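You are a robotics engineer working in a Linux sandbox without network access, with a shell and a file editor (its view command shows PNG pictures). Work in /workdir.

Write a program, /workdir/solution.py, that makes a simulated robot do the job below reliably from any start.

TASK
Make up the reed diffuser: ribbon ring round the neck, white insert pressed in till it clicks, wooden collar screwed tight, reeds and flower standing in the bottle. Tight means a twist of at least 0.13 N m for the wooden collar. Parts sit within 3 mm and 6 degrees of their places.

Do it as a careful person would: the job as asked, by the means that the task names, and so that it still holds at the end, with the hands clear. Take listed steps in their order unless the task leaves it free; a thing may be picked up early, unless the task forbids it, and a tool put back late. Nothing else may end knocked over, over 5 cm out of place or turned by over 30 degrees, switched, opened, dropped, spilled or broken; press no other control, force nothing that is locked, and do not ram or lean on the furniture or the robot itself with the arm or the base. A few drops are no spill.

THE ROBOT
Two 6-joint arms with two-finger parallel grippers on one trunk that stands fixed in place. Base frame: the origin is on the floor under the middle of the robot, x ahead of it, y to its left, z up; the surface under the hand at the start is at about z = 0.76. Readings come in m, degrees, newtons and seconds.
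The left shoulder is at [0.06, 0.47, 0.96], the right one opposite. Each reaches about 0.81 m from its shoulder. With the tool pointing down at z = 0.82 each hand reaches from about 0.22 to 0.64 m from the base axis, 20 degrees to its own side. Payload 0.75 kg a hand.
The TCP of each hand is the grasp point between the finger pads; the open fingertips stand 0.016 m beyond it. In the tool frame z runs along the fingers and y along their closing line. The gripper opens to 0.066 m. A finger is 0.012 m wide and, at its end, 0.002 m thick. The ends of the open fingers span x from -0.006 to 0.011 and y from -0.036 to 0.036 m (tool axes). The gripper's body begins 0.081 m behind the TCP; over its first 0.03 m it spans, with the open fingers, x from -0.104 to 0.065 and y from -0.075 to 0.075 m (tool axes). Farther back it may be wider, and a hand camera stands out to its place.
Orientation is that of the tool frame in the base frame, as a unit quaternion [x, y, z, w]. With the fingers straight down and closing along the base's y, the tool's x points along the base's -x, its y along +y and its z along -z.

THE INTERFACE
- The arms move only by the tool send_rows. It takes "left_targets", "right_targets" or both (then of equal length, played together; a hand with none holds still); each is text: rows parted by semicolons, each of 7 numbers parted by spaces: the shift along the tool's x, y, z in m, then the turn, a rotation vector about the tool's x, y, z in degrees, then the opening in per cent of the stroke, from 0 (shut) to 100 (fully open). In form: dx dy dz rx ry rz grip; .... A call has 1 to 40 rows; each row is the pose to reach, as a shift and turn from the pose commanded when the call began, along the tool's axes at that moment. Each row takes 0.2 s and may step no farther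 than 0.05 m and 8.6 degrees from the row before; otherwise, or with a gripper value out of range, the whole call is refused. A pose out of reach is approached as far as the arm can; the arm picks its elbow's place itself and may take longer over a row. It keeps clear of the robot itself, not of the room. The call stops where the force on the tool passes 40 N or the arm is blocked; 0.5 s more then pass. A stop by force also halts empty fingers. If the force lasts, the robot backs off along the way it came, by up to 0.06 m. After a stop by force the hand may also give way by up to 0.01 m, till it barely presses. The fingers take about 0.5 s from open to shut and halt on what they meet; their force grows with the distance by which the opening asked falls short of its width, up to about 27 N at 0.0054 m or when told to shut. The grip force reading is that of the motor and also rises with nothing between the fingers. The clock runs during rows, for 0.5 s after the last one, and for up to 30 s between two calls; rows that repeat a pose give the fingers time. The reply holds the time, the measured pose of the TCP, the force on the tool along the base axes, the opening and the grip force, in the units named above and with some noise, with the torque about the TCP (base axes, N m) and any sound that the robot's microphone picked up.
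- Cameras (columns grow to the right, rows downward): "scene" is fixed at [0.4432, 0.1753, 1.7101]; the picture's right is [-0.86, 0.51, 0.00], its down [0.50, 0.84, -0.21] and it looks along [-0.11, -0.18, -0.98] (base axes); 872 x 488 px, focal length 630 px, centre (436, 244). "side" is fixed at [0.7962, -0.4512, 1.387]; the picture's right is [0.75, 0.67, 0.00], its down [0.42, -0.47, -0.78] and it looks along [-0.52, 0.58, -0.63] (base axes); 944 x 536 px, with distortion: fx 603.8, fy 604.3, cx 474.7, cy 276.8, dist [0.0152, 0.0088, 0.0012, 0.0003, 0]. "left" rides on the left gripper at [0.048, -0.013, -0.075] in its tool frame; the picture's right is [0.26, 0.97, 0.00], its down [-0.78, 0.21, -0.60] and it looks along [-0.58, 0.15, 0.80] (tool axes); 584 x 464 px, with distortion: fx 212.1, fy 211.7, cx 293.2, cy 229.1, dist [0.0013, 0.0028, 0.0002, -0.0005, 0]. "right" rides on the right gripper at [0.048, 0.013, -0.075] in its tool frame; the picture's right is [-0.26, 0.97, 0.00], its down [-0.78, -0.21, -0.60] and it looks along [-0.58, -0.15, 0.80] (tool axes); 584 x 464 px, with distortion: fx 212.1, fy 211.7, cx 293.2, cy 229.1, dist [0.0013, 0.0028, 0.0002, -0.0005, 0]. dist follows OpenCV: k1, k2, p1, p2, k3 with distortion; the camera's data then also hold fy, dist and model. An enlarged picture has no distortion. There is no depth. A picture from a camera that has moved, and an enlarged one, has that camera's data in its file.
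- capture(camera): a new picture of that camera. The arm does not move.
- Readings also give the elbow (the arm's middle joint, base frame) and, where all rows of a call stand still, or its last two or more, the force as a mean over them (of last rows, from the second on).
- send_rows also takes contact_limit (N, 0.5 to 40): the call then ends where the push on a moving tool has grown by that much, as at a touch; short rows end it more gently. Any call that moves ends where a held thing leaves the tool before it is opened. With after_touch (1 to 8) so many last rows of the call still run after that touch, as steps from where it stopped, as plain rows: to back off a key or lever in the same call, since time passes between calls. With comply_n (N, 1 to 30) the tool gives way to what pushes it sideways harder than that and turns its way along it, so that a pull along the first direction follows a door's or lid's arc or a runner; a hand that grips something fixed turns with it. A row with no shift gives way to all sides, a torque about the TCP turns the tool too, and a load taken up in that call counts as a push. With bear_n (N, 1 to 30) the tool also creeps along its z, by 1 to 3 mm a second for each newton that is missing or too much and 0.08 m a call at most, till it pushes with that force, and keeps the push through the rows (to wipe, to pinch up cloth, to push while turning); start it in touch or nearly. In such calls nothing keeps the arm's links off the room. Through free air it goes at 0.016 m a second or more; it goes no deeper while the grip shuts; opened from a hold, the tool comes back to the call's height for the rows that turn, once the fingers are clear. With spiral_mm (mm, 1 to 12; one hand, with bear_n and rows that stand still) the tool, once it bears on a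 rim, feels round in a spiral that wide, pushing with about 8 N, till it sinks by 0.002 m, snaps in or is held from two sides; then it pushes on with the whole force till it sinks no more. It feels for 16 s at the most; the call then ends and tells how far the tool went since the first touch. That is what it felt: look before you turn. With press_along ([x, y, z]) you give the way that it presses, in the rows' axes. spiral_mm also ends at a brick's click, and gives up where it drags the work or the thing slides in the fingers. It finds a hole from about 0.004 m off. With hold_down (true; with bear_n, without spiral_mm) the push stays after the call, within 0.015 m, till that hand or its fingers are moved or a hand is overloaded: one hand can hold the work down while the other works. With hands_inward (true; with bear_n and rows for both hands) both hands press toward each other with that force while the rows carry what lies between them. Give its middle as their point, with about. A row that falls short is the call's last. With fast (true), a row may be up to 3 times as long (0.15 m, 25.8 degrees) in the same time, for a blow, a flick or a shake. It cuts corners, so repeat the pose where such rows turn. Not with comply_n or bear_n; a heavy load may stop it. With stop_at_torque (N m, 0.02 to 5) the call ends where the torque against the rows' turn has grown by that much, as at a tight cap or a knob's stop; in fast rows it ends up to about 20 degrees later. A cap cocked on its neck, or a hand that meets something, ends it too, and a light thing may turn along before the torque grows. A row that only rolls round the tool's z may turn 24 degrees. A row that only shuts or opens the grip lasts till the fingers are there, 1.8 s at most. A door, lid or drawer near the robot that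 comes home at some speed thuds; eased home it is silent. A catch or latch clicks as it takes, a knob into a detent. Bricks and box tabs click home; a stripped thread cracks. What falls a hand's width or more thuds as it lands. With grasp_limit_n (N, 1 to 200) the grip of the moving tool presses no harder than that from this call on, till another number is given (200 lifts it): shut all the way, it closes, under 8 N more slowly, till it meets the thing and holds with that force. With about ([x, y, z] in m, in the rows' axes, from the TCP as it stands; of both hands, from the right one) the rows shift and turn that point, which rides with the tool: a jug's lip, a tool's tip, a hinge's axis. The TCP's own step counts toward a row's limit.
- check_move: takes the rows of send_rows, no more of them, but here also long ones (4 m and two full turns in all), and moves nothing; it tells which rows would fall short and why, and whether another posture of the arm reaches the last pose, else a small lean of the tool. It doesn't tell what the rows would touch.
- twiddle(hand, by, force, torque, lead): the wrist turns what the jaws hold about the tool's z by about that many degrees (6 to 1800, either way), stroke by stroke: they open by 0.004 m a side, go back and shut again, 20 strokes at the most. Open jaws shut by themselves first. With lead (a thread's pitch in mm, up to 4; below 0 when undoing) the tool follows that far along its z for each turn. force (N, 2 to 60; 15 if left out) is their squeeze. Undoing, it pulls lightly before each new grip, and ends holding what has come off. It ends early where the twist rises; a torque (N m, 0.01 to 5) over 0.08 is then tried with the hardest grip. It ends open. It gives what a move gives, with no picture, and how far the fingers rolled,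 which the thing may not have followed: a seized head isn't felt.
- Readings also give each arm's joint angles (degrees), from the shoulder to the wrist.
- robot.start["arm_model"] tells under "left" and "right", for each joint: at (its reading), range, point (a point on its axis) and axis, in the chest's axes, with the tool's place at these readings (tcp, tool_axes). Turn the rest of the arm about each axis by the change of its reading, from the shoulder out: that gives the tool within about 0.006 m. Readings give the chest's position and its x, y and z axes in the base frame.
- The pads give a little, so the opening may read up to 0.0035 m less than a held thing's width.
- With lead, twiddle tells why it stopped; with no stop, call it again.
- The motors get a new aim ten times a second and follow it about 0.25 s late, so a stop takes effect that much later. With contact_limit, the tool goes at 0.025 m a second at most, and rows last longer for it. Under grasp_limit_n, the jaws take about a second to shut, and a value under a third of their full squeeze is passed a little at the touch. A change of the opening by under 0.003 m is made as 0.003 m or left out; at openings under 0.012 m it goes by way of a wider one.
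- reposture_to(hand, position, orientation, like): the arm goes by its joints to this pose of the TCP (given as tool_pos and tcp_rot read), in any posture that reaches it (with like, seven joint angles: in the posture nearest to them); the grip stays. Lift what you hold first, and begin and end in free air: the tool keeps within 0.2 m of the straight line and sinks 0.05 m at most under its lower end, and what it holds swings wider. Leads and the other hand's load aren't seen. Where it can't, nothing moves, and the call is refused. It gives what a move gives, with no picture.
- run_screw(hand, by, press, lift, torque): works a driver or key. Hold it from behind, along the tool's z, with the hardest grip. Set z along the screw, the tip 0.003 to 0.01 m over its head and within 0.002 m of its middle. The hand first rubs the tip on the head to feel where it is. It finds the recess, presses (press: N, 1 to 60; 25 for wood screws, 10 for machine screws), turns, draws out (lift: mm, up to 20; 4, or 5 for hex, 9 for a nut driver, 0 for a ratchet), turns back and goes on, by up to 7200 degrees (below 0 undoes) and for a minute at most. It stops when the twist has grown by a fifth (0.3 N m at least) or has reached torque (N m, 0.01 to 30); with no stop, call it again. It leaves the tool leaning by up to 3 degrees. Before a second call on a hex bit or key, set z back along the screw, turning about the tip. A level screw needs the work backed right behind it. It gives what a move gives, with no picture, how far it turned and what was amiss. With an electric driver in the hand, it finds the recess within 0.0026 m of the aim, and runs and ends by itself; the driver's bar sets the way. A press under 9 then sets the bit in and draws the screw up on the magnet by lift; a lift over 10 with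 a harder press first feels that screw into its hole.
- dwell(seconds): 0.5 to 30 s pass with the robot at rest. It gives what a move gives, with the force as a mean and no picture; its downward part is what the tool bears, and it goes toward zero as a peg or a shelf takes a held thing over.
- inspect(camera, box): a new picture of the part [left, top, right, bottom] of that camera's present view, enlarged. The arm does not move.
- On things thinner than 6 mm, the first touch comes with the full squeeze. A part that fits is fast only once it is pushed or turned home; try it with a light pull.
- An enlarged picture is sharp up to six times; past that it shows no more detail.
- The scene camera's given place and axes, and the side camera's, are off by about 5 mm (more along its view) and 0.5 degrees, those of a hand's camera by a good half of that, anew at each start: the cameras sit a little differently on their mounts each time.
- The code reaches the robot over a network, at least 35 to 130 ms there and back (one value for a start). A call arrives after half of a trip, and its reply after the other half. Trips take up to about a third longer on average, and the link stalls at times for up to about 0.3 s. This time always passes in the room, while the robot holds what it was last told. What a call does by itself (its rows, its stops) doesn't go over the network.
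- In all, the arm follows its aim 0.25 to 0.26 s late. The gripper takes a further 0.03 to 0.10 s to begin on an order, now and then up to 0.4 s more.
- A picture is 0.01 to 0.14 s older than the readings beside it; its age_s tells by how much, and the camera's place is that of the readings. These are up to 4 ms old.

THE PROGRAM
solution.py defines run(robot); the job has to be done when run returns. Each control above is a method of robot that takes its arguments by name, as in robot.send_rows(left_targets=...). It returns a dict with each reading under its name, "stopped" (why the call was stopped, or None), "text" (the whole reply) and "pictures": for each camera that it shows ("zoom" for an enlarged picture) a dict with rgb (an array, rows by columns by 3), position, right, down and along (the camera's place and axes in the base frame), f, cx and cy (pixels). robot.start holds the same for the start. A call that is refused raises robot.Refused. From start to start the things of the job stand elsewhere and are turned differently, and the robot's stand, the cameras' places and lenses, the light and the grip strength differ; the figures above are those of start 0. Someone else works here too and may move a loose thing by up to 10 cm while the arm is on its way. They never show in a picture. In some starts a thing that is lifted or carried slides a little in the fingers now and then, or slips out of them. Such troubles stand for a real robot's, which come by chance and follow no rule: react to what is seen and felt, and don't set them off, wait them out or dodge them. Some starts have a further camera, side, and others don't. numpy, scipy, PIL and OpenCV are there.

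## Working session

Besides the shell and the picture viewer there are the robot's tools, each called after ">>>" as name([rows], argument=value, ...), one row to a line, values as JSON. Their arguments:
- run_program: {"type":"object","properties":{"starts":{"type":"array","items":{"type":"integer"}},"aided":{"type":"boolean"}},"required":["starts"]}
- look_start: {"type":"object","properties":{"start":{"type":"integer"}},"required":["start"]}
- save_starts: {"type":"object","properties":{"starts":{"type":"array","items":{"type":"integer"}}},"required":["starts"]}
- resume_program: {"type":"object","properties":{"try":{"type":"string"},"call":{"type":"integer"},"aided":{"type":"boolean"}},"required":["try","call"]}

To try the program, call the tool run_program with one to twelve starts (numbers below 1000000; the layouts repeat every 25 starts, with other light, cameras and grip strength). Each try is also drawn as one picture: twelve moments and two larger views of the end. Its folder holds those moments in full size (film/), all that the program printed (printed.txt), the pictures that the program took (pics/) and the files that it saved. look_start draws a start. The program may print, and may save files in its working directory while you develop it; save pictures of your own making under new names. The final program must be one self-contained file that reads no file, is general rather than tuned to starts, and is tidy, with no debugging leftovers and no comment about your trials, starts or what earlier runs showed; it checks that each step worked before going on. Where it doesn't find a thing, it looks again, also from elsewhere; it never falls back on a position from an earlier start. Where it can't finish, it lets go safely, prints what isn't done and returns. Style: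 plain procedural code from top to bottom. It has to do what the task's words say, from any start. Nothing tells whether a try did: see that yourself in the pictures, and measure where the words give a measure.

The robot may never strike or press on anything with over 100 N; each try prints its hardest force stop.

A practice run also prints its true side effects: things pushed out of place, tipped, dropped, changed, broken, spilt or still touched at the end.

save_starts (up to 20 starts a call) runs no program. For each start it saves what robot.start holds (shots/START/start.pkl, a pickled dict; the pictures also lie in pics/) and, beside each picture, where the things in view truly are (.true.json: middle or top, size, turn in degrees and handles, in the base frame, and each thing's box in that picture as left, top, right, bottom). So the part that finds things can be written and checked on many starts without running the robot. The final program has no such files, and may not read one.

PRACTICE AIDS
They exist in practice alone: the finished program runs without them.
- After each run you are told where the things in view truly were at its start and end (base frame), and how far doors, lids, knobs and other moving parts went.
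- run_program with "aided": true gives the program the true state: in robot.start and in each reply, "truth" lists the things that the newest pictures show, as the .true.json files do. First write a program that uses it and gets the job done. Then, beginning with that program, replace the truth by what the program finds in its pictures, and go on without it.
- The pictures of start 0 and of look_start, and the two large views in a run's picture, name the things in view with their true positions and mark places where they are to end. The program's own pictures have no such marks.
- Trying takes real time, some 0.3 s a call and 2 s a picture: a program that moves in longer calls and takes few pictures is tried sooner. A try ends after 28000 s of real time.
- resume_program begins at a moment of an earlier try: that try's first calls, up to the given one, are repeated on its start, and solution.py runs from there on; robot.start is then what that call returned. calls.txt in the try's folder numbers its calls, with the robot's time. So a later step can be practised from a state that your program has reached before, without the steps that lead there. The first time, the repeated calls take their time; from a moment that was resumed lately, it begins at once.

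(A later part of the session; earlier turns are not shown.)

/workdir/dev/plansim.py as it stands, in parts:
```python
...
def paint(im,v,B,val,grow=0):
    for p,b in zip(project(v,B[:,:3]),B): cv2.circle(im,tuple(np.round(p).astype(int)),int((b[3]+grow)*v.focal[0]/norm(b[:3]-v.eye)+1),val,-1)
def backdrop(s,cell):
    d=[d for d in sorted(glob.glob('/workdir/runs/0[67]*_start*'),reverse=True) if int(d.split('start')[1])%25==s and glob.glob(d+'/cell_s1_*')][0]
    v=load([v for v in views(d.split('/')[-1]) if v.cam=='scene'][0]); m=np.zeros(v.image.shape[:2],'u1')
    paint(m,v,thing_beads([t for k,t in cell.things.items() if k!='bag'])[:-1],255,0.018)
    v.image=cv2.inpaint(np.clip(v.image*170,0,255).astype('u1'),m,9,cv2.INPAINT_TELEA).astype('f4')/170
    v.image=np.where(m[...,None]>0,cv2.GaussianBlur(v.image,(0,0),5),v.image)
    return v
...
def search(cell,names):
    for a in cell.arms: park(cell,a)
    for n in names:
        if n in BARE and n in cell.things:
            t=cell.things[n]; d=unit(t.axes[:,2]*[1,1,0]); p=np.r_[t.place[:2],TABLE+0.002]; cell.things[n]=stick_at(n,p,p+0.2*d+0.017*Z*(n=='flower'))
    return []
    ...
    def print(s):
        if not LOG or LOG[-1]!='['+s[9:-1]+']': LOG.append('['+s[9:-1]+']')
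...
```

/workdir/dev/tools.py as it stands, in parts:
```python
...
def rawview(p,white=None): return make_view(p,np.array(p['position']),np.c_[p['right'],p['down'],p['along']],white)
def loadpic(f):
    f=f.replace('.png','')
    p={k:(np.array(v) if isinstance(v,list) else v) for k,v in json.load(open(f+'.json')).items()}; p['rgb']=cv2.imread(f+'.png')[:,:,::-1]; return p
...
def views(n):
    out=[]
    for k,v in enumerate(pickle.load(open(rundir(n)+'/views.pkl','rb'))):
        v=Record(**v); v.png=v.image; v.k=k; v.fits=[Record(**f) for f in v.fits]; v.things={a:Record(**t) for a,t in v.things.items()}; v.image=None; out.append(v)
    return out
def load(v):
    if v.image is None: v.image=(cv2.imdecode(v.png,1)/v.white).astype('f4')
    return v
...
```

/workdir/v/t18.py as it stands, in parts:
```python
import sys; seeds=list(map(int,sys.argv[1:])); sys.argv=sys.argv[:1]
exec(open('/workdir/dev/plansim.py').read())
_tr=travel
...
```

>>> run_program(starts=[20,21,22,23,24,100,103,109,115,119])

```text
start 20: the program ran to its end; ended at 1004 s after 829 calls; force stops 0; side effects: none; picture: runs/084_start20/film.png
truly, at the start (base frame, m): diffuser bottle middle [0.414, -0.279, 0.819], turned -49.0 degrees; ribbon ring middle [0.325, -0.049, 0.764], turned -30.0 degrees; reed middle [0.29, -0.152, 0.859], turned -103.0 degrees; reed middle [0.274, -0.225, 0.859], turned -103.0 degrees; reed middle [0.341, -0.163, 0.859], turned -103.0 degrees; wood flower middle [0.388, -0.073, 0.772], turned -150.0 degrees; neck insert middle [0.267, 0.038, 0.766], turned -136.0 degrees; wooden collar middle [0.236, -0.037, 0.772], turned -94.0 degrees; fern gift bow middle [0.603, 0.091, 0.986], turned -88.0 degrees; fern gift bag front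 handle middle [0.621, 0.095, 1.003], turned -88.0 degrees; reed block middle [0.307, -0.194, 0.777], turned -103.0 degrees; 50 dollar hang tag middle [0.352, 0.187, 0.76], turned -177.0 degrees; clear cap middle [0.65, 0.059, 0.934], turned -86.0 degrees; 35 dollar hang tag middle [0.295, 0.187, 0.76], turned 180.0 degrees; fern gift bag back handle middle [0.667, 0.1, 1.009], turned -90.0 degrees; 25 dollar hang tag middle [0.238, 0.187, 0.76], turned 177.0 degrees
truly, at the end (base frame, m): diffuser bottle middle [0.457, -0.096, 0.819], turned -34.0 degrees; ribbon ring middle [0.455, -0.099, 0.856], turned -44.0 degrees; reed middle [0.452, -0.095, 0.866], turned -94.0 degrees; reed middle [0.459, -0.098, 0.867], turned 8.0 degrees; reed middle [0.457, -0.093, 0.865], turned 113.0 degrees; wood flower middle [0.453, -0.1, 0.89], turned 30.0 degrees; neck insert middle [0.457, -0.096, 0.874], turned 147.0 degrees; wooden collar middle [0.457, -0.096, 0.875], turned 138.0 degrees; tape backing middle [0.524, -0.536, 0.76], its own corners [[0.56, -0.516, 0.76], [0.486, -0.52, 0.76], [0.488, -0.556, 0.76], [0.563, -0.552, 0.76]], 100% lying open
The diffuser is made up.

start 21: the program ran to its end; ended at 398 s after 189 calls; force stops 0; side effects: none; picture: runs/084_start21/film.png
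truly, at the start (base frame, m): diffuser bottle middle [0.413, -0.155, 0.819], turned 150.0 degrees; ribbon ring middle [0.481, 0.021, 0.764], turned -65.0 degrees; reed middle [0.341, 0.033, 0.859], turned -94.0 degrees; reed middle [0.336, -0.042, 0.859], turned -94.0 degrees; reed middle [0.392, 0.03, 0.859], turned -94.0 degrees; wood flower middle [0.417, 0.096, 0.771], turned 168.0 degrees; neck insert middle [0.366, 0.138, 0.766], turned 11.0 degrees; wooden collar middle [0.259, 0.024, 0.772], turned 166.0 degrees; reed block middle [0.364, -0.006, 0.777], turned -94.0 degrees; fern gift bow middle [0.653, 0.241, 0.986], turned -88.0 degrees; 35 dollar hang tag middle [0.345, 0.337, 0.76], turned 180.0 degrees; 25 dollar hang tag middle [0.288, 0.337, 0.76], turned 177.0 degrees; 50 dollar hang tag middle [0.402, 0.337, 0.76], turned -177.0 degrees; fern gift bag front handle middle [0.671, 0.245, 1.003], turned -88.0 degrees; clear cap middle [0.7, 0.209, 0.934], turned -85.0 degrees; fern gift bag back handle middle [0.717, 0.25, 1.009], turned -90.0 degrees
truly, at the end (base frame, m): diffuser bottle middle [0.486, -0.078, 0.819], turned 150.0 degrees; ribbon ring middle [0.481, 0.021, 0.764], turned -65.0 degrees; reed middle [0.341, 0.033, 0.859], turned -94.0 degrees; reed middle [0.336, -0.042, 0.859], turned -94.0 degrees; reed middle [0.392, 0.03, 0.859], turned -94.0 degrees; wood flower middle [0.417, 0.096, 0.771], turned 168.0 degrees; neck insert middle [0.366, 0.138, 0.766], turned 11.0 degrees; wooden collar middle [0.259, 0.024, 0.772], turned 166.0 degrees; 35 dollar hang tag middle [0.345, 0.337, 0.76], turned 180.0 degrees; 25 dollar hang tag middle [0.288, 0.337, 0.76], turned 177.0 degrees; 50 dollar hang tag middle [0.402, 0.337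, 0.76], turned -177.0 degrees; fern gift bow middle [0.653, 0.241, 0.986], turned -88.0 degrees; fern gift bag front handle middle [0.671, 0.245, 1.003], turned -88.0 degrees; tape backing middle [0.574, -0.386, 0.76], its own corners [[0.61, -0.366, 0.76], [0.536, -0.37, 0.76], [0.538, -0.406, 0.76], [0.613, -0.402, 0.76]], 100% lying open
Trouble: no hand can bring the ring to the bottle.
Trouble: no hand can bring the ring to the bottle.
Trouble: no hand can bring the ring to the bottle.
Trouble: no hand can bring the ring to the bottle.
Trouble: no hand can bring the ring to the bottle.
Trouble: no hand can bring the ring to the bottle.
Trouble: no hand can bring the ring to the bottle.
Trouble: no hand can bring the ring to the bottle.
Trouble: no hand can bring the ring to the bottle.
Trouble: no hand can bring the ring to the bottle.
Not done: the ring, the insert, pressing the insert in, keeping room round the bottle, the collar, tightening the collar, the reeds, the flower.

start 22: the program ran to its end; ended at 1095 s after 837 calls; force stops 0; side effects: none; picture: runs/084_start22/film.png
truly, at the start (base frame, m): diffuser bottle middle [0.417, 0.079, 0.819], turned -12.0 degrees; ribbon ring middle [0.418, -0.009, 0.764], turned 143.0 degrees; reed middle [0.278, 0.039, 0.859], turned -85.0 degrees; reed middle [0.285, -0.036, 0.859], turned -85.0 degrees; reed middle [0.329, 0.043, 0.859], turned -85.0 degrees; wood flower middle [0.402, 0.243, 0.771], turned 28.0 degrees; neck insert middle [0.283, -0.153, 0.766], turned 98.0 degrees; wooden collar middle [0.277, 0.169, 0.772], turned -75.0 degrees; reed block middle [0.307, 0.004, 0.777], turned -85.0 degrees; fern gift bow middle [0.603, 0.291, 0.986], turned -88.0 degrees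; fern gift bag front handle middle [0.621, 0.295, 1.003], turned -88.0 degrees; 35 dollar hang tag middle [0.295, 0.387, 0.76], turned 180.0 degrees; 50 dollar hang tag middle [0.353, 0.387, 0.76], turned -177.0 degrees; fern gift bag back handle middle [0.667, 0.3, 1.009], turned -90.0 degrees; 25 dollar hang tag middle [0.238, 0.387, 0.76], turned 177.0 degrees; packed bath pouf middle [0.596, 0.317, 0.815], turned -86.0 degrees
truly, at the end (base frame, m): diffuser bottle middle [0.411, 0.085, 0.819], turned -12.0 degrees; ribbon ring middle [0.413, 0.087, 0.856], turned 168.0 degrees; reed middle [0.411, 0.089, 0.866], turned 170.0 degrees; reed middle [0.414, 0.085, 0.865], turned -177.0 degrees; reed middle [0.415, 0.081, 0.866], turned -130.0 degrees; wood flower middle [0.405, 0.083, 0.889], turned 118.0 degrees; neck insert middle [0.411, 0.085, 0.874], turned 143.0 degrees; wooden collar middle [0.411, 0.085, 0.875], turned -83.0 degrees; fern gift bow middle [0.603, 0.291, 0.986], turned -88.0 degrees; 50 dollar hang tag middle [0.353, 0.387, 0.76], turned -177.0 degrees; fern gift bag front handle middle [0.621, 0.295, 1.003], turned -88.0 degrees; 35 dollar hang tag middle [0.295, 0.387, 0.76], turned 180.0 degrees; 25 dollar hang tag middle [0.238, 0.387, 0.76], turned 177.0 degrees; fern gift bag back handle middle [0.667, 0.3, 1.009], turned -90.0 degrees; tape backing middle [0.524, -0.336, 0.76], its own corners [[0.56, -0.316, 0.76], [0.486, -0.32, 0.76], [0.488, -0.356, 0.76], [0.563, -0.352, 0.76]], 100% lying open; packed bath pouf middle [0.596, 0.317, 0.815], turned -86.0 degrees
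Trouble: the insert isn't where it was.
The diffuser is made up.

start 23: the program ran to its end; ended at 752 s after 354 calls; force stops 0; side effects: rd ring on the floor; picture: runs/084_start23/film.png
truly, at the start (base frame, m): diffuser bottle middle [0.352, 0.031, 0.819], turned 89.0 degrees; ribbon ring middle [0.357, -0.247, 0.764], turned -74.0 degrees; reed middle [0.33, -0.068, 0.859], turned -83.0 degrees; reed middle [0.339, -0.143, 0.859], turned -83.0 degrees; reed middle [0.381, -0.062, 0.859], turned -83.0 degrees; wood flower middle [0.479, -0.094, 0.771], turned 47.0 degrees; neck insert middle [0.496, 0.067, 0.766], turned 9.0 degrees; wooden collar middle [0.45, -0.219, 0.772], turned -23.0 degrees; reed block middle [0.36, -0.102, 0.777], turned -83.0 degrees; 25 dollar hang tag middle [0.338, 0.187, 0.76], turned 177.0 degrees; 35 dollar hang tag middle [0.395, 0.187, 0.76], turned 180.0 degrees; 50 dollar hang tag middle [0.452, 0.187, 0.76], turned -177.0 degrees
truly, at the end (base frame, m): diffuser bottle middle [0.354, 0.044, 0.819], turned 63.0 degrees; ribbon ring middle [0.57, -0.074, 0.004], turned 138.0 degrees; reed middle [0.33, -0.068, 0.859], turned -83.0 degrees; reed middle [0.339, -0.143, 0.859], turned -83.0 degrees; reed middle [0.381, -0.062, 0.859], turned -83.0 degrees; wood flower middle [0.479, -0.094, 0.771], turned 47.0 degrees; neck insert middle [0.496, 0.067, 0.766], turned 9.0 degrees; wooden collar middle [0.45, -0.219, 0.772], turned -23.0 degrees
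Trouble: the right hand was stopped in row 1 (right hand): the held thing left the tool; the commanded pose is now the measured one.
Trouble: the ring isn't to be seen.
Trouble: the ring isn't to be seen.
Trouble: the ring isn't to be seen.
Trouble: the ring isn't to be seen.
Trouble: the ring isn't to be seen.
Trouble: the ring isn't to be seen.
Trouble: the ring isn't to be seen.
Trouble: the ring isn't to be seen.
Trouble: the ring isn't to be seen.
Not done: the ring, the insert, pressing the insert in, keeping room round the bottle, the collar, tightening the collar, the reeds, the flower.

start 24: the program ran to its end; ended at 951 s after 794 calls; force stops 0; side effects: none; picture: runs/084_start24/film.png
truly, at the start (base frame, m): diffuser bottle middle [0.419, 0.141, 0.819], turned 54.0 degrees; ribbon ring middle [0.332, 0.058, 0.764], turned 98.0 degrees; reed middle [0.264, -0.042, 0.859], turned -60.0 degrees; reed middle [0.301, -0.108, 0.859], turned -60.0 degrees; reed middle [0.309, -0.017, 0.859], turned -60.0 degrees; wood flower middle [0.467, -0.05, 0.771], turned 24.0 degrees; neck insert middle [0.322, -0.17, 0.766], turned -12.0 degrees; wooden collar middle [0.29, 0.142, 0.772], turned -70.0 degrees; reed block middle [0.305, -0.062, 0.777], turned -60.0 degrees; fern gift bow middle [0.603, 0.191, 0.986], turned -88.0 degrees; fern gift bag front handle middle [0.621, 0.195, 1.003], turned -88.0 degrees; 50 dollar hang tag middle [0.353, 0.287, 0.76], turned -177.0 degrees; 35 dollar hang tag middle [0.295, 0.287, 0.76], turned 180.0 degrees; clear cap middle [0.65, 0.159, 0.934], turned -86.0 degrees; fern gift bag back handle middle [0.667, 0.2, 1.009], turned -90.0 degrees; 25 dollar hang tag middle [0.238, 0.287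, 0.76], turned 177.0 degrees
truly, at the end (base frame, m): diffuser bottle middle [0.415, 0.138, 0.819], turned 52.0 degrees; ribbon ring middle [0.413, 0.14, 0.856], turned -126.0 degrees; reed middle [0.414, 0.137, 0.866], turned -112.0 degrees; reed middle [0.414, 0.141, 0.867], turned 147.0 degrees; reed middle [0.418, 0.141, 0.867], turned -152.0 degrees; wood flower middle [0.422, 0.139, 0.888], turned -141.0 degrees; neck insert middle [0.415, 0.138, 0.874], turned 138.0 degrees; wooden collar middle [0.415, 0.138, 0.875], turned -67.0 degrees; 50 dollar hang tag middle [0.353, 0.287, 0.76], turned -177.0 degrees; 35 dollar hang tag middle [0.295, 0.287, 0.76], turned 180.0 degrees; tape backing middle [0.524, -0.436, 0.76], its own corners [[0.56, -0.416, 0.76], [0.486, -0.42, 0.76], [0.488, -0.456, 0.76], [0.563, -0.452, 0.76]], 100% lying open; fern gift bow middle [0.603, 0.191, 0.986], turned -88.0 degrees; 25 dollar hang tag middle [0.238, 0.287, 0.76], turned 177.0 degrees; fern gift bag front handle middle [0.621, 0.195, 1.003], turned -88.0 degrees; fern gift bag back handle middle [0.667, 0.2, 1.009], turned -90.0 degrees; bottle cap middle [0.644, 0.233, 0.914], turned -83.0 degrees
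Trouble: the flower isn't where it was.
The diffuser is made up.

start 100: the program ran to its end; ended at 942 s after 778 calls; force stops 0; side effects: none; picture: runs/084_start100/film.png
truly, at the start (base frame, m): diffuser bottle middle [0.439, 0.083, 0.819], turned -46.0 degrees; ribbon ring middle [0.516, -0.139, 0.764], turned -17.0 degrees; reed middle [0.389, -0.048, 0.859], turned -90.0 degrees; reed middle [0.389, -0.123, 0.859], turned -90.0 degrees; reed middle [0.441, -0.048, 0.859], turned -90.0 degrees; wood flower middle [0.302, -0.114, 0.765], turned 39.0 degrees; neck insert middle [0.497, 0.21, 0.766], turned -7.0 degrees; wooden collar middle [0.338, 0.009, 0.772], turned 29.0 degrees; reed block middle [0.415, -0.085, 0.777], turned -90.0 degrees; 25 dollar hang tag middle [0.338, 0.287, 0.76], turned 177.0 degrees; 35 dollar hang tag middle [0.395, 0.287, 0.76], turned 180.0 degrees; 50 dollar hang tag middle [0.453, 0.287, 0.76], turned -177.0 degrees; fern gift bow middle [0.703, 0.191, 0.986], turned -88.0 degrees; fern gift bag front handle middle [0.721, 0.195, 1.003], turned -88.0 degrees
truly, at the end (base frame, m): diffuser bottle middle [0.438, 0.084, 0.819], turned -43.0 degrees; ribbon ring middle [0.44, 0.082, 0.856], turned 64.0 degrees; reed middle [0.443, 0.083, 0.866], turned -28.0 degrees; reed middle [0.433, 0.084, 0.866], turned -150.0 degrees; reed middle [0.44, 0.087, 0.866], turned -84.0 degrees; wood flower middle [0.44, 0.083, 0.889], turned 179.0 degrees; neck insert middle [0.438, 0.084, 0.874], turned -20.0 degrees; wooden collar middle [0.438, 0.084, 0.875], turned -112.0 degrees; 25 dollar hang tag middle [0.338, 0.287, 0.76], turned 177.0 degrees; 35 dollar hang tag middle [0.395, 0.287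, 0.76], turned 180.0 degrees; 50 dollar hang tag middle [0.453, 0.287, 0.76], turned -177.0 degrees
Trouble: the reed isn't where it was.
The diffuser is made up.

start 103: the program ran to its end; ended at 940 s after 720 calls; force stops 0; side effects: none; picture: runs/084_start103/film.png
truly, at the start (base frame, m): diffuser bottle middle [0.407, 0.048, 0.819], turned 131.0 degrees; ribbon ring middle [0.565, -0.2, 0.764], turned -129.0 degrees; reed middle [0.439, -0.097, 0.859], turned -90.0 degrees; reed middle [0.439, -0.173, 0.859], turned -90.0 degrees; reed middle [0.491, -0.097, 0.859], turned -90.0 degrees; wood flower middle [0.392, -0.219, 0.768], turned 70.0 degrees; neck insert middle [0.518, 0.173, 0.766], turned -140.0 degrees; wooden collar middle [0.58, -0.107, 0.772], turned 11.0 degrees; 25 dollar hang tag middle [0.388, 0.237, 0.76], turned 177.0 degrees; reed block middle [0.465, -0.135, 0.777], turned -90.0 degrees; 35 dollar hang tag middle [0.445, 0.237, 0.76], turned 180.0 degrees; 50 dollar hang tag middle [0.502, 0.237, 0.76], turned -177.0 degrees; fern gift bow middle [0.753, 0.141, 0.986], turned -88.0 degrees; fern gift bag front handle middle [0.771, 0.145, 1.003], turned -88.0 degrees; packed bath pouf middle [0.746, 0.167, 0.815], turned -86.0 degrees; bottle cap middle [0.794, 0.184, 0.914], turned -83.0 degrees
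truly, at the end (base frame, m): diffuser bottle middle [0.401, 0.051, 0.819], turned 132.0 degrees; ribbon ring middle [0.398, 0.048, 0.856], turned -46.0 degrees; reed middle [0.401, 0.048, 0.867], turned -137.0 degrees; reed middle [0.404, 0.053, 0.866], turned 98.0 degrees; reed middle [0.399, 0.055, 0.866], turned 150.0 degrees; wood flower middle [0.398, 0.054, 0.889], turned -124.0 degrees; neck insert middle [0.401, 0.051, 0.874], turned -160.0 degrees; wooden collar middle [0.401, 0.051, 0.875], turned 48.0 degrees; 25 dollar hang tag middle [0.388, 0.237, 0.76], turned 177.0 degrees
The diffuser is made up.

start 109: the program ran to its end; ended at 1100 s after 877 calls; force stops 0; side effects: none; picture: runs/084_start109/film.png
truly, at the start (base frame, m): diffuser bottle middle [0.315, 0.109, 0.819], turned -98.0 degrees; ribbon ring middle [0.247, 0.03, 0.764], turned -141.0 degrees; reed middle [0.335, -0.082, 0.859], turned -71.0 degrees; reed middle [0.36, -0.153, 0.859], turned -71.0 degrees; reed middle [0.385, -0.065, 0.859], turned -71.0 degrees; wood flower middle [0.243, -0.12, 0.772], turned -168.0 degrees; neck insert middle [0.377, 0.06, 0.766], turned -33.0 degrees; wooden collar middle [0.264, 0.185, 0.772], turned -175.0 degrees; reed block middle [0.372, -0.109, 0.777], turned -71.0 degrees; fern gift bow middle [0.603, 0.191, 0.986], turned -88.0 degrees; fern gift bag front handle middle [0.621, 0.195, 1.003], turned -88.0 degrees; 50 dollar hang tag middle [0.352, 0.287, 0.76], turned -177.0 degrees; 35 dollar hang tag middle [0.295, 0.287, 0.76], turned 180.0 degrees; 25 dollar hang tag middle [0.238, 0.287, 0.76], turned 177.0 degrees; fern gift bag back handle middle [0.667, 0.2, 1.009], turned -90.0 degrees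; clear cap middle [0.65, 0.159, 0.934], turned -85.0 degrees
truly, at the end (base frame, m): diffuser bottle middle [0.32, 0.119, 0.819], turned -87.0 degrees; ribbon ring middle [0.321, 0.117, 0.856], turned 5.0 degrees; reed middle [0.323, 0.117, 0.866], turned -16.0 degrees; reed middle [0.319, 0.122, 0.866], turned -128.0 degrees; reed middle [0.319, 0.117, 0.866], turned -26.0 degrees; wood flower middle [0.316, 0.122, 0.889], turned -85.0 degrees; neck insert middle [0.32, 0.119, 0.874], turned 166.0 degrees; wooden collar middle [0.32, 0.119, 0.875], turned 136.0 degrees; tape backing middle [0.524, -0.436, 0.76], its own corners [[0.56, -0.416, 0.76], [0.486, -0.42, 0.76], [0.488, -0.456, 0.76], [0.563, -0.452, 0.76]], 100% lying open; 50 dollar hang tag middle [0.352, 0.287, 0.76], turned -177.0 degrees; 35 dollar hang tag middle [0.295, 0.287, 0.76], turned 180.0 degrees; 25 dollar hang tag middle [0.238, 0.287, 0.76], turned 177.0 degrees; fern gift bow middle [0.603, 0.191, 0.986], turned -88.0 degrees; fern gift bag front handle middle [0.621, 0.195, 1.003], turned -88.0 degrees
Trouble: the ring isn't where it was.
The diffuser is made up.

start 115: the program ran to its end; ended at 1157 s after 912 calls; force stops 0; side effects: none; picture: runs/084_start115/film.png
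truly, at the start (base frame, m): diffuser bottle middle [0.371, 0.121, 0.819], turned 86.0 degrees; ribbon ring middle [0.371, 0.237, 0.764], turned -16.0 degrees; reed middle [0.433, 0.121, 0.859], turned -86.0 degrees; reed middle [0.437, 0.046, 0.859], turned -86.0 degrees; reed middle [0.485, 0.124, 0.859], turned -86.0 degrees; wood flower middle [0.464, 0.299, 0.771], turned -165.0 degrees; neck insert middle [0.576, 0.146, 0.766], turned 162.0 degrees; wooden collar middle [0.566, 0.067, 0.772], turned 44.0 degrees; 35 dollar hang tag middle [0.445, 0.437, 0.76], turned 180.0 degrees; 25 dollar hang tag middle [0.388, 0.437, 0.76], turned 177.0 degrees; 50 dollar hang tag middle [0.502, 0.437, 0.76], turned -177.0 degrees; reed block middle [0.461, 0.085, 0.777], turned -86.0 degrees; fern gift bow middle [0.753, 0.341, 0.986], turned -88.0 degrees; fern gift bag front handle middle [0.771, 0.345, 1.003], turned -88.0 degrees; fern gift bag back handle middle [0.817, 0.35, 1.009], turned -90.0 degrees; bottle cap middle [0.794, 0.384, 0.914], turned -83.0 degrees
truly, at the end (base frame, m): diffuser bottle middle [0.384, -0.015, 0.819], turned 143.0 degrees; ribbon ring middle [0.386, -0.017, 0.856], turned 42.0 degrees; reed middle [0.388, -0.017, 0.866], turned 68.0 degrees; reed middle [0.388, -0.012, 0.866], turned 180.0 degrees; reed middle [0.383, -0.018, 0.866], turned -11.0 degrees; wood flower middle [0.384, -0.014, 0.89], turned 80.0 degrees; neck insert middle [0.384, -0.015, 0.874], turned 116.0 degrees; wooden collar middle [0.384, -0.015, 0.875], turned 59.0 degrees; 25 dollar hang tag middle [0.388, 0.437, 0.76], turned 177.0 degrees; 35 dollar hang tag middle [0.445, 0.437, 0.76], turned 180.0 degrees; 50 dollar hang tag middle [0.502, 0.437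, 0.76], turned -177.0 degrees
The diffuser is made up.

start 119: the program ran to its end; ended at 1089 s after 861 calls; force stops 0; side effects: none; picture: runs/084_start119/film.png
truly, at the start (base frame, m): diffuser bottle middle [0.519, -0.043, 0.819], turned -174.0 degrees; ribbon ring middle [0.336, -0.283, 0.764], turned 133.0 degrees; reed middle [0.402, -0.115, 0.859], turned -97.0 degrees; reed middle [0.393, -0.19, 0.859], turned -97.0 degrees; reed middle [0.453, -0.122, 0.859], turned -97.0 degrees; wood flower middle [0.506, -0.267, 0.771], turned 163.0 degrees; neck insert middle [0.527, 0.034, 0.766], turned -66.0 degrees; wooden collar middle [0.42, -0.003, 0.772], turned -127.0 degrees; 25 dollar hang tag middle [0.338, 0.187, 0.76], turned 177.0 degrees; 35 dollar hang tag middle [0.395, 0.187, 0.76], turned 180.0 degrees; 50 dollar hang tag middle [0.452, 0.187, 0.76], turned -177.0 degrees; reed block middle [0.423, -0.156, 0.777], turned -97.0 degrees; fern gift bow middle [0.703, 0.091, 0.986], turned -88.0 degrees; fern gift bag front handle middle [0.721, 0.095, 1.003], turned -88.0 degrees; packed bath pouf middle [0.696, 0.117, 0.815], turned -86.0 degrees; bottle cap middle [0.744, 0.134, 0.914], turned -83.0 degrees
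truly, at the end (base frame, m): diffuser bottle middle [0.424, 0.077, 0.819], turned 170.0 degrees; ribbon ring middle [0.422, 0.075, 0.856], turned -61.0 degrees; reed middle [0.419, 0.076, 0.866], turned -15.0 degrees; reed middle [0.428, 0.078, 0.866], turned 162.0 degrees; reed middle [0.424, 0.081, 0.866], turned 162.0 degrees; wood flower middle [0.425, 0.079, 0.889], turned 173.0 degrees; neck insert middle [0.424, 0.077, 0.874], turned 76.0 degrees; wooden collar middle [0.424, 0.077, 0.875], turned -65.0 degrees
Trouble: the ring isn't where it was.
Trouble: the hand missed the ring.
Trouble: the bottle isn't where it was.
The diffuser is made up.
```

```bash
cd /workdir; cp solution.py old/final_084.py; ls runs/084_start23 runs/084_start23/film; grep -n -i "stop\|left the" runs/084_start23/calls.txt | head; ls runs/084_start23/pics | grep png | tr '\n' ' ' | cut -c1-1500
```

```text
runs/084_start23:
calls.txt
film
film.png
pics
printed.txt
solution.py

runs/084_start23/film:
00_0s.png
01_40s.png
02_86s.png
03_105s.png
04_148s.png
05_210s.png
06_283s.png
07_360s.png
08_496s.png
09_562s.png
10_659s.png
11_752s.png
000_left.png 000_right.png 000_scene.png 000_side.png 008_scene.png 009_scene.png 010_zoom.png 011_zoom.png 012_zoom.png 013_zoom.png 014_zoom.png 017_left.png 019_left.png 022_left.png 024_left.png 027_left.png 029_left.png 032_left.png 037_right.png 039_right.png 042_right.png 045_right.png 047_right.png 050_right.png 053_right.png 056_scene.png 057_zoom.png 058_zoom.png 059_zoom.png 060_zoom.png 061_zoom.png 062_zoom.png 066_zoom.png 070_zoom.png 078_zoom.png 081_zoom.png 082_zoom.png 083_zoom.png 088_zoom.png 089_zoom.png 093_zoom.png 108_zoom.png 119_scene.png 120_zoom.png 121_zoom.png 122_zoom.png 123_zoom.png 124_zoom.png 127_left.png 129_left.png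 132_left.png 135_right.png 138_right.png 140_right.png 145_zoom.png 146_zoom.png 147_zoom.png 153_scene.png 154_zoom.png 155_zoom.png 156_zoom.png 157_zoom.png 158_zoom.png 161_left.png 163_left.png 165_left.png 169_right.png 171_right.png 173_right.png 178_zoom.png 179_zoom.png 180_zoom.png 186_scene.png 187_zoom.png 188_zoom.png 189_zoom.png 190_zoom.png 191_zoom.png 193_left.png 196_left.png 198_left.png 202_right.png 205_right.png 207_right.png 212_zoom.png 213_zoom.png 214_zoom.png 220_scene.png 221_zoom.png 222_zoom.png 223_zoom.png 224_zoom.png 225_zoom.png 227_left.png 229_left.png 232_left.png 235_right.png 237_right.png 240_right.png 244_zoom.png 245_zoom.png 246_zoom.png 250_scene.png 251_zoom.png 252_zoom.png 253_zoom.png 254_zoom.png 255_zoom.png 257_left.png 259_left.png 262_left.png 265_right.png 267_right.png 
```

View /workdir/runs/084_start23/film.png

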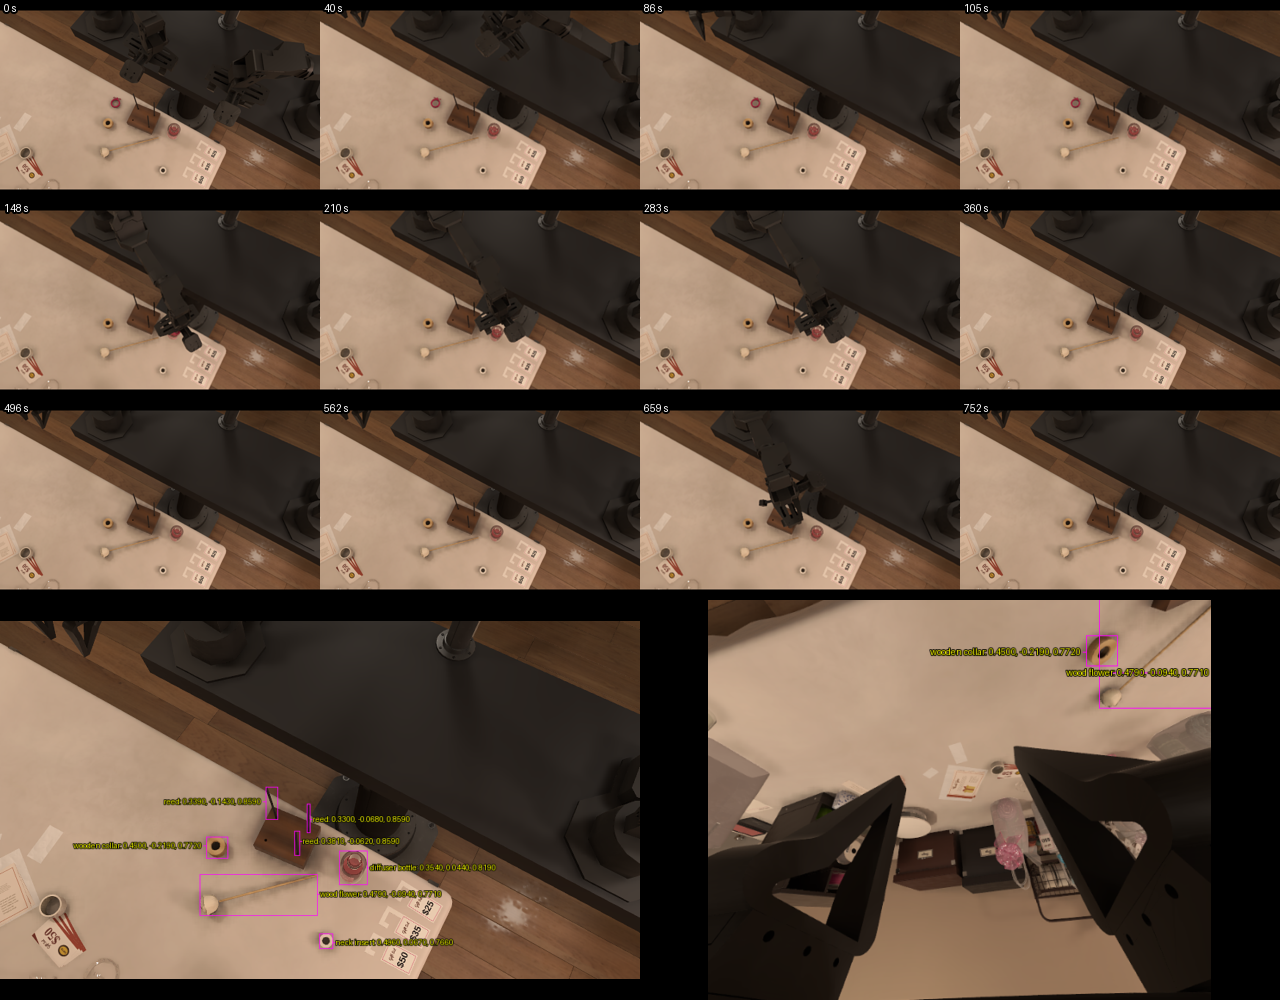

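View /workdir/runs/084_start21/film.png

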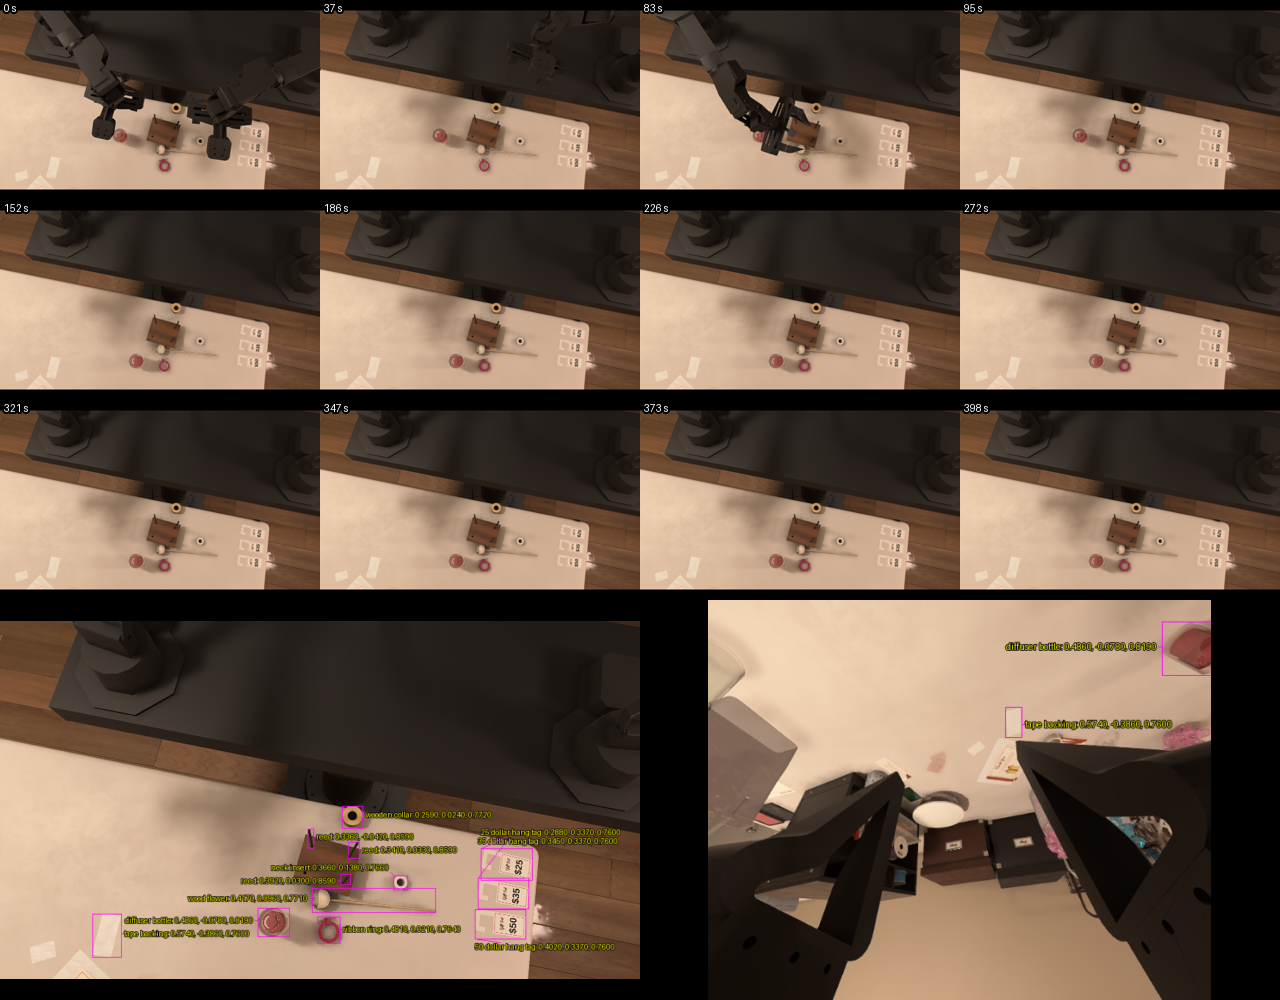

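```bash
cd /workdir && sed -n 76,120p runs/084_start23/calls.txt | awk '{printf "%s:%s:%s  ", $1,$2,substr($4,1,4)}'; python - <<'E'
import cv2,numpy as np
ims=[cv2.imread(f'/workdir/runs/084_start23/pics/{n}_zoom.png') for n in '078 081 082 083 088 089 093 108'.split()]
def fit(i):
    s=380/max(i.shape[:2]); i=cv2.resize(i,None,fx=s,fy=s,interpolation=cv2.INTER_AREA); o=np.zeros((380,380,3),'u1'); o[:i.shape[0],:i.shape[1]]=i[:380,:380]; return o
ims=[fit(i) for i in ims]
cv2.imwrite('/workdir/v/a.png',np.vstack([np.hstack(ims[:4]),np.hstack(ims[4:])]))
E
```

```text
76:133.3:insp  77:134.3:send  78:135.1:send  79:136.3:send  80:137.7:send  81:138.9:send  82:140.0:send  83:140.8:send  84:141.9:send  85:142.7:send  86:143.6:send  87:144.4:send  88:145.2:send  89:146.5:send  90:146.6:insp  91:148.2:send  92:149.0:send  93:150.7:send  94:151.7:send  95:152.7:send  96:154.3:send  97:155.2:repo  98:159.2:send  99:159.3:capt  100:159.7:insp  101:160.2:insp  102:160.5:insp  103:162.1:insp  104:164.4:insp  105:172.5:send  106:172.6:capt  107:178.5:send  108:178.7:capt  109:182.1:send  110:182.3:capt  111:184.1:send  112:190.3:send  113:190.4:capt  114:196.0:send  115:196.2:capt  116:200.0:send  117:200.1:capt  118:204.5:send  119:205.6:send  120:209.9:send  
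```

View /workdir/v/a.png

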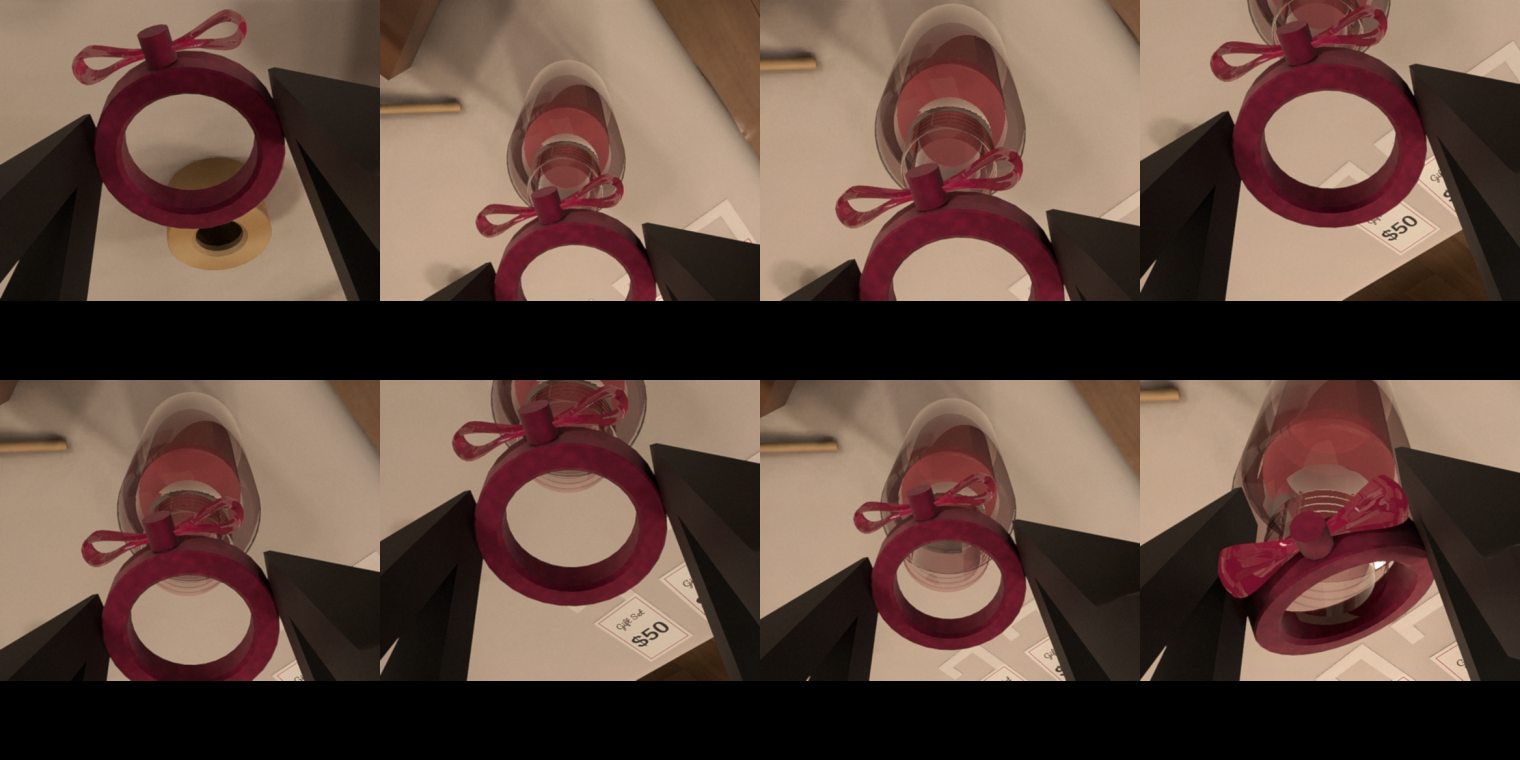

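>>> save_starts(starts=[20,21,22,23,24])

```text
shots/20: start.pkl, pics/000_scene.true.json, pics/000_right.true.json, pics/000_left.true.json, pics/000_side.true.json
shots/21: start.pkl, pics/000_scene.true.json, pics/000_right.true.json, pics/000_left.true.json, pics/000_side.true.json
shots/22: start.pkl, pics/000_scene.true.json, pics/000_right.true.json, pics/000_left.true.json, pics/000_side.true.json
shots/23: start.pkl, pics/000_scene.true.json, pics/000_right.true.json, pics/000_left.true.json, pics/000_side.true.json
shots/24: start.pkl, pics/000_scene.true.json, pics/000_right.true.json, pics/000_left.true.json, pics/000_side.true.json
```

```bash
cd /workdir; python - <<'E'
s=open('/workdir/dev/plansim.py').read()
a=s.index("    d=[d for d in sorted"); b=s.index("    paint(m,v")
s=s[:a]+'''    if s>=20:
        f=sorted(glob.glob('/workdir/runs/084_start%d/pics/*_scene.png'%s))[1]; v=rawview(loadpic(f))
    else:
        d=[d for d in sorted(glob.glob('/workdir/runs/0[67]*_start*'),reverse=True) if int(d.split('start')[1])%25==s and glob.glob(d+'/cell_s1_*')][0]
        v=load([v for v in views(d.split('/')[-1]) if v.cam=='scene'][0])
    m=np.zeros(v.image.shape[:2],'u1')
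'''+s[b:]
s=s.replace('seed%20','seed%25')
open('/workdir/dev/plansim.py','w').write(s)
E
(timeout 300 python dev/plansim.py - 20 22 23 24 45 47 48 49 | cut -c1-250 > v/ps_a.txt 2>&1 &); cat > v/t31.py <<'E'
import glob,re,numpy as np
rows=[]
for d in sorted(glob.glob('/workdir/runs/0[78][0-9]_*/out.txt')):
    if int(d.split('/')[3][:3])<74: continue
    q=None;name=None;first=True
    for l in open(d):
        m=re.search(r'travel (\w+) \d+ \d+ \[(.*?)\]',l)
        if m: q=[float(x) for x in m.group(2).split()]; first=True
        m=re.search(r'swung (\w+) ([\d.]+) \[(.*?)\] \[(.*?)\]',l)
        if m: name=m.group(1); sw=m.group(4)
        m=re.search(r'entered \[(.*?)\] ([-\d.]+)',l)
        if m: rows.append((d.split('/')[3],name,q[2],q[1],float(m.group(2)),m.group(1),sw,first)); first=False
for name in ('ring','collar'):
    R=[r for r in rows if r[1]==name and r[7]]
    for lo,hi in ((0,32),(32,40),(40,50),(50,65),(65,150)):
        S=[r for r in R if lo<=r[2]<hi]; print(name,lo,hi,len(S),'caught',sum(r[4]<2.5 for r in S),'doubt',sum(2.5<=r[4]<4.8 for r in S))
for r in rows:
    if r[4]<2.5: print(r)
E
python v/t31.py; timeout 200 python dev/plansim.py - 21 | cut -c1-250; cat v/ps_a.txt
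```

```text
ring 0 32 4 caught 1 doubt 0
ring 32 40 10 caught 1 doubt 4
ring 40 50 10 caught 2 doubt 0
ring 50 65 17 caught 1 doubt 7
ring 65 150 17 caught 0 doubt 8
collar 0 32 4 caught 0 doubt 1
collar 32 40 6 caught 0 doubt 1
collar 40 50 3 caught 0 doubt 1
collar 50 65 13 caught 0 doubt 1
collar 65 150 25 caught 0 doubt 5
('076_start28', 'ring', 28.0, 52.0, 1.9, '-0.2 -0.9 -8.5', ' -8.2 -15.8', True)
('082_start79', 'ring', 39.0, 46.0, 0.6, '-1.1  0.7 -4.6', '-10.7   9.6', True)
('082_start84', 'ring', 48.0, 43.0, 1.4, '-0.3 -0.9 -4.6', '-6.9 -9.1', True)
('082_start88', 'ring', 41.0, 46.0, 1.6, '-0.4 -0.3 -6.7', ' -7.4 -12.4', True)
('083_start80', 'ring', 54.0, 39.0, 0.1, '-0.7 -1.4 -8. ', '-15.4 -19.7', True)
```

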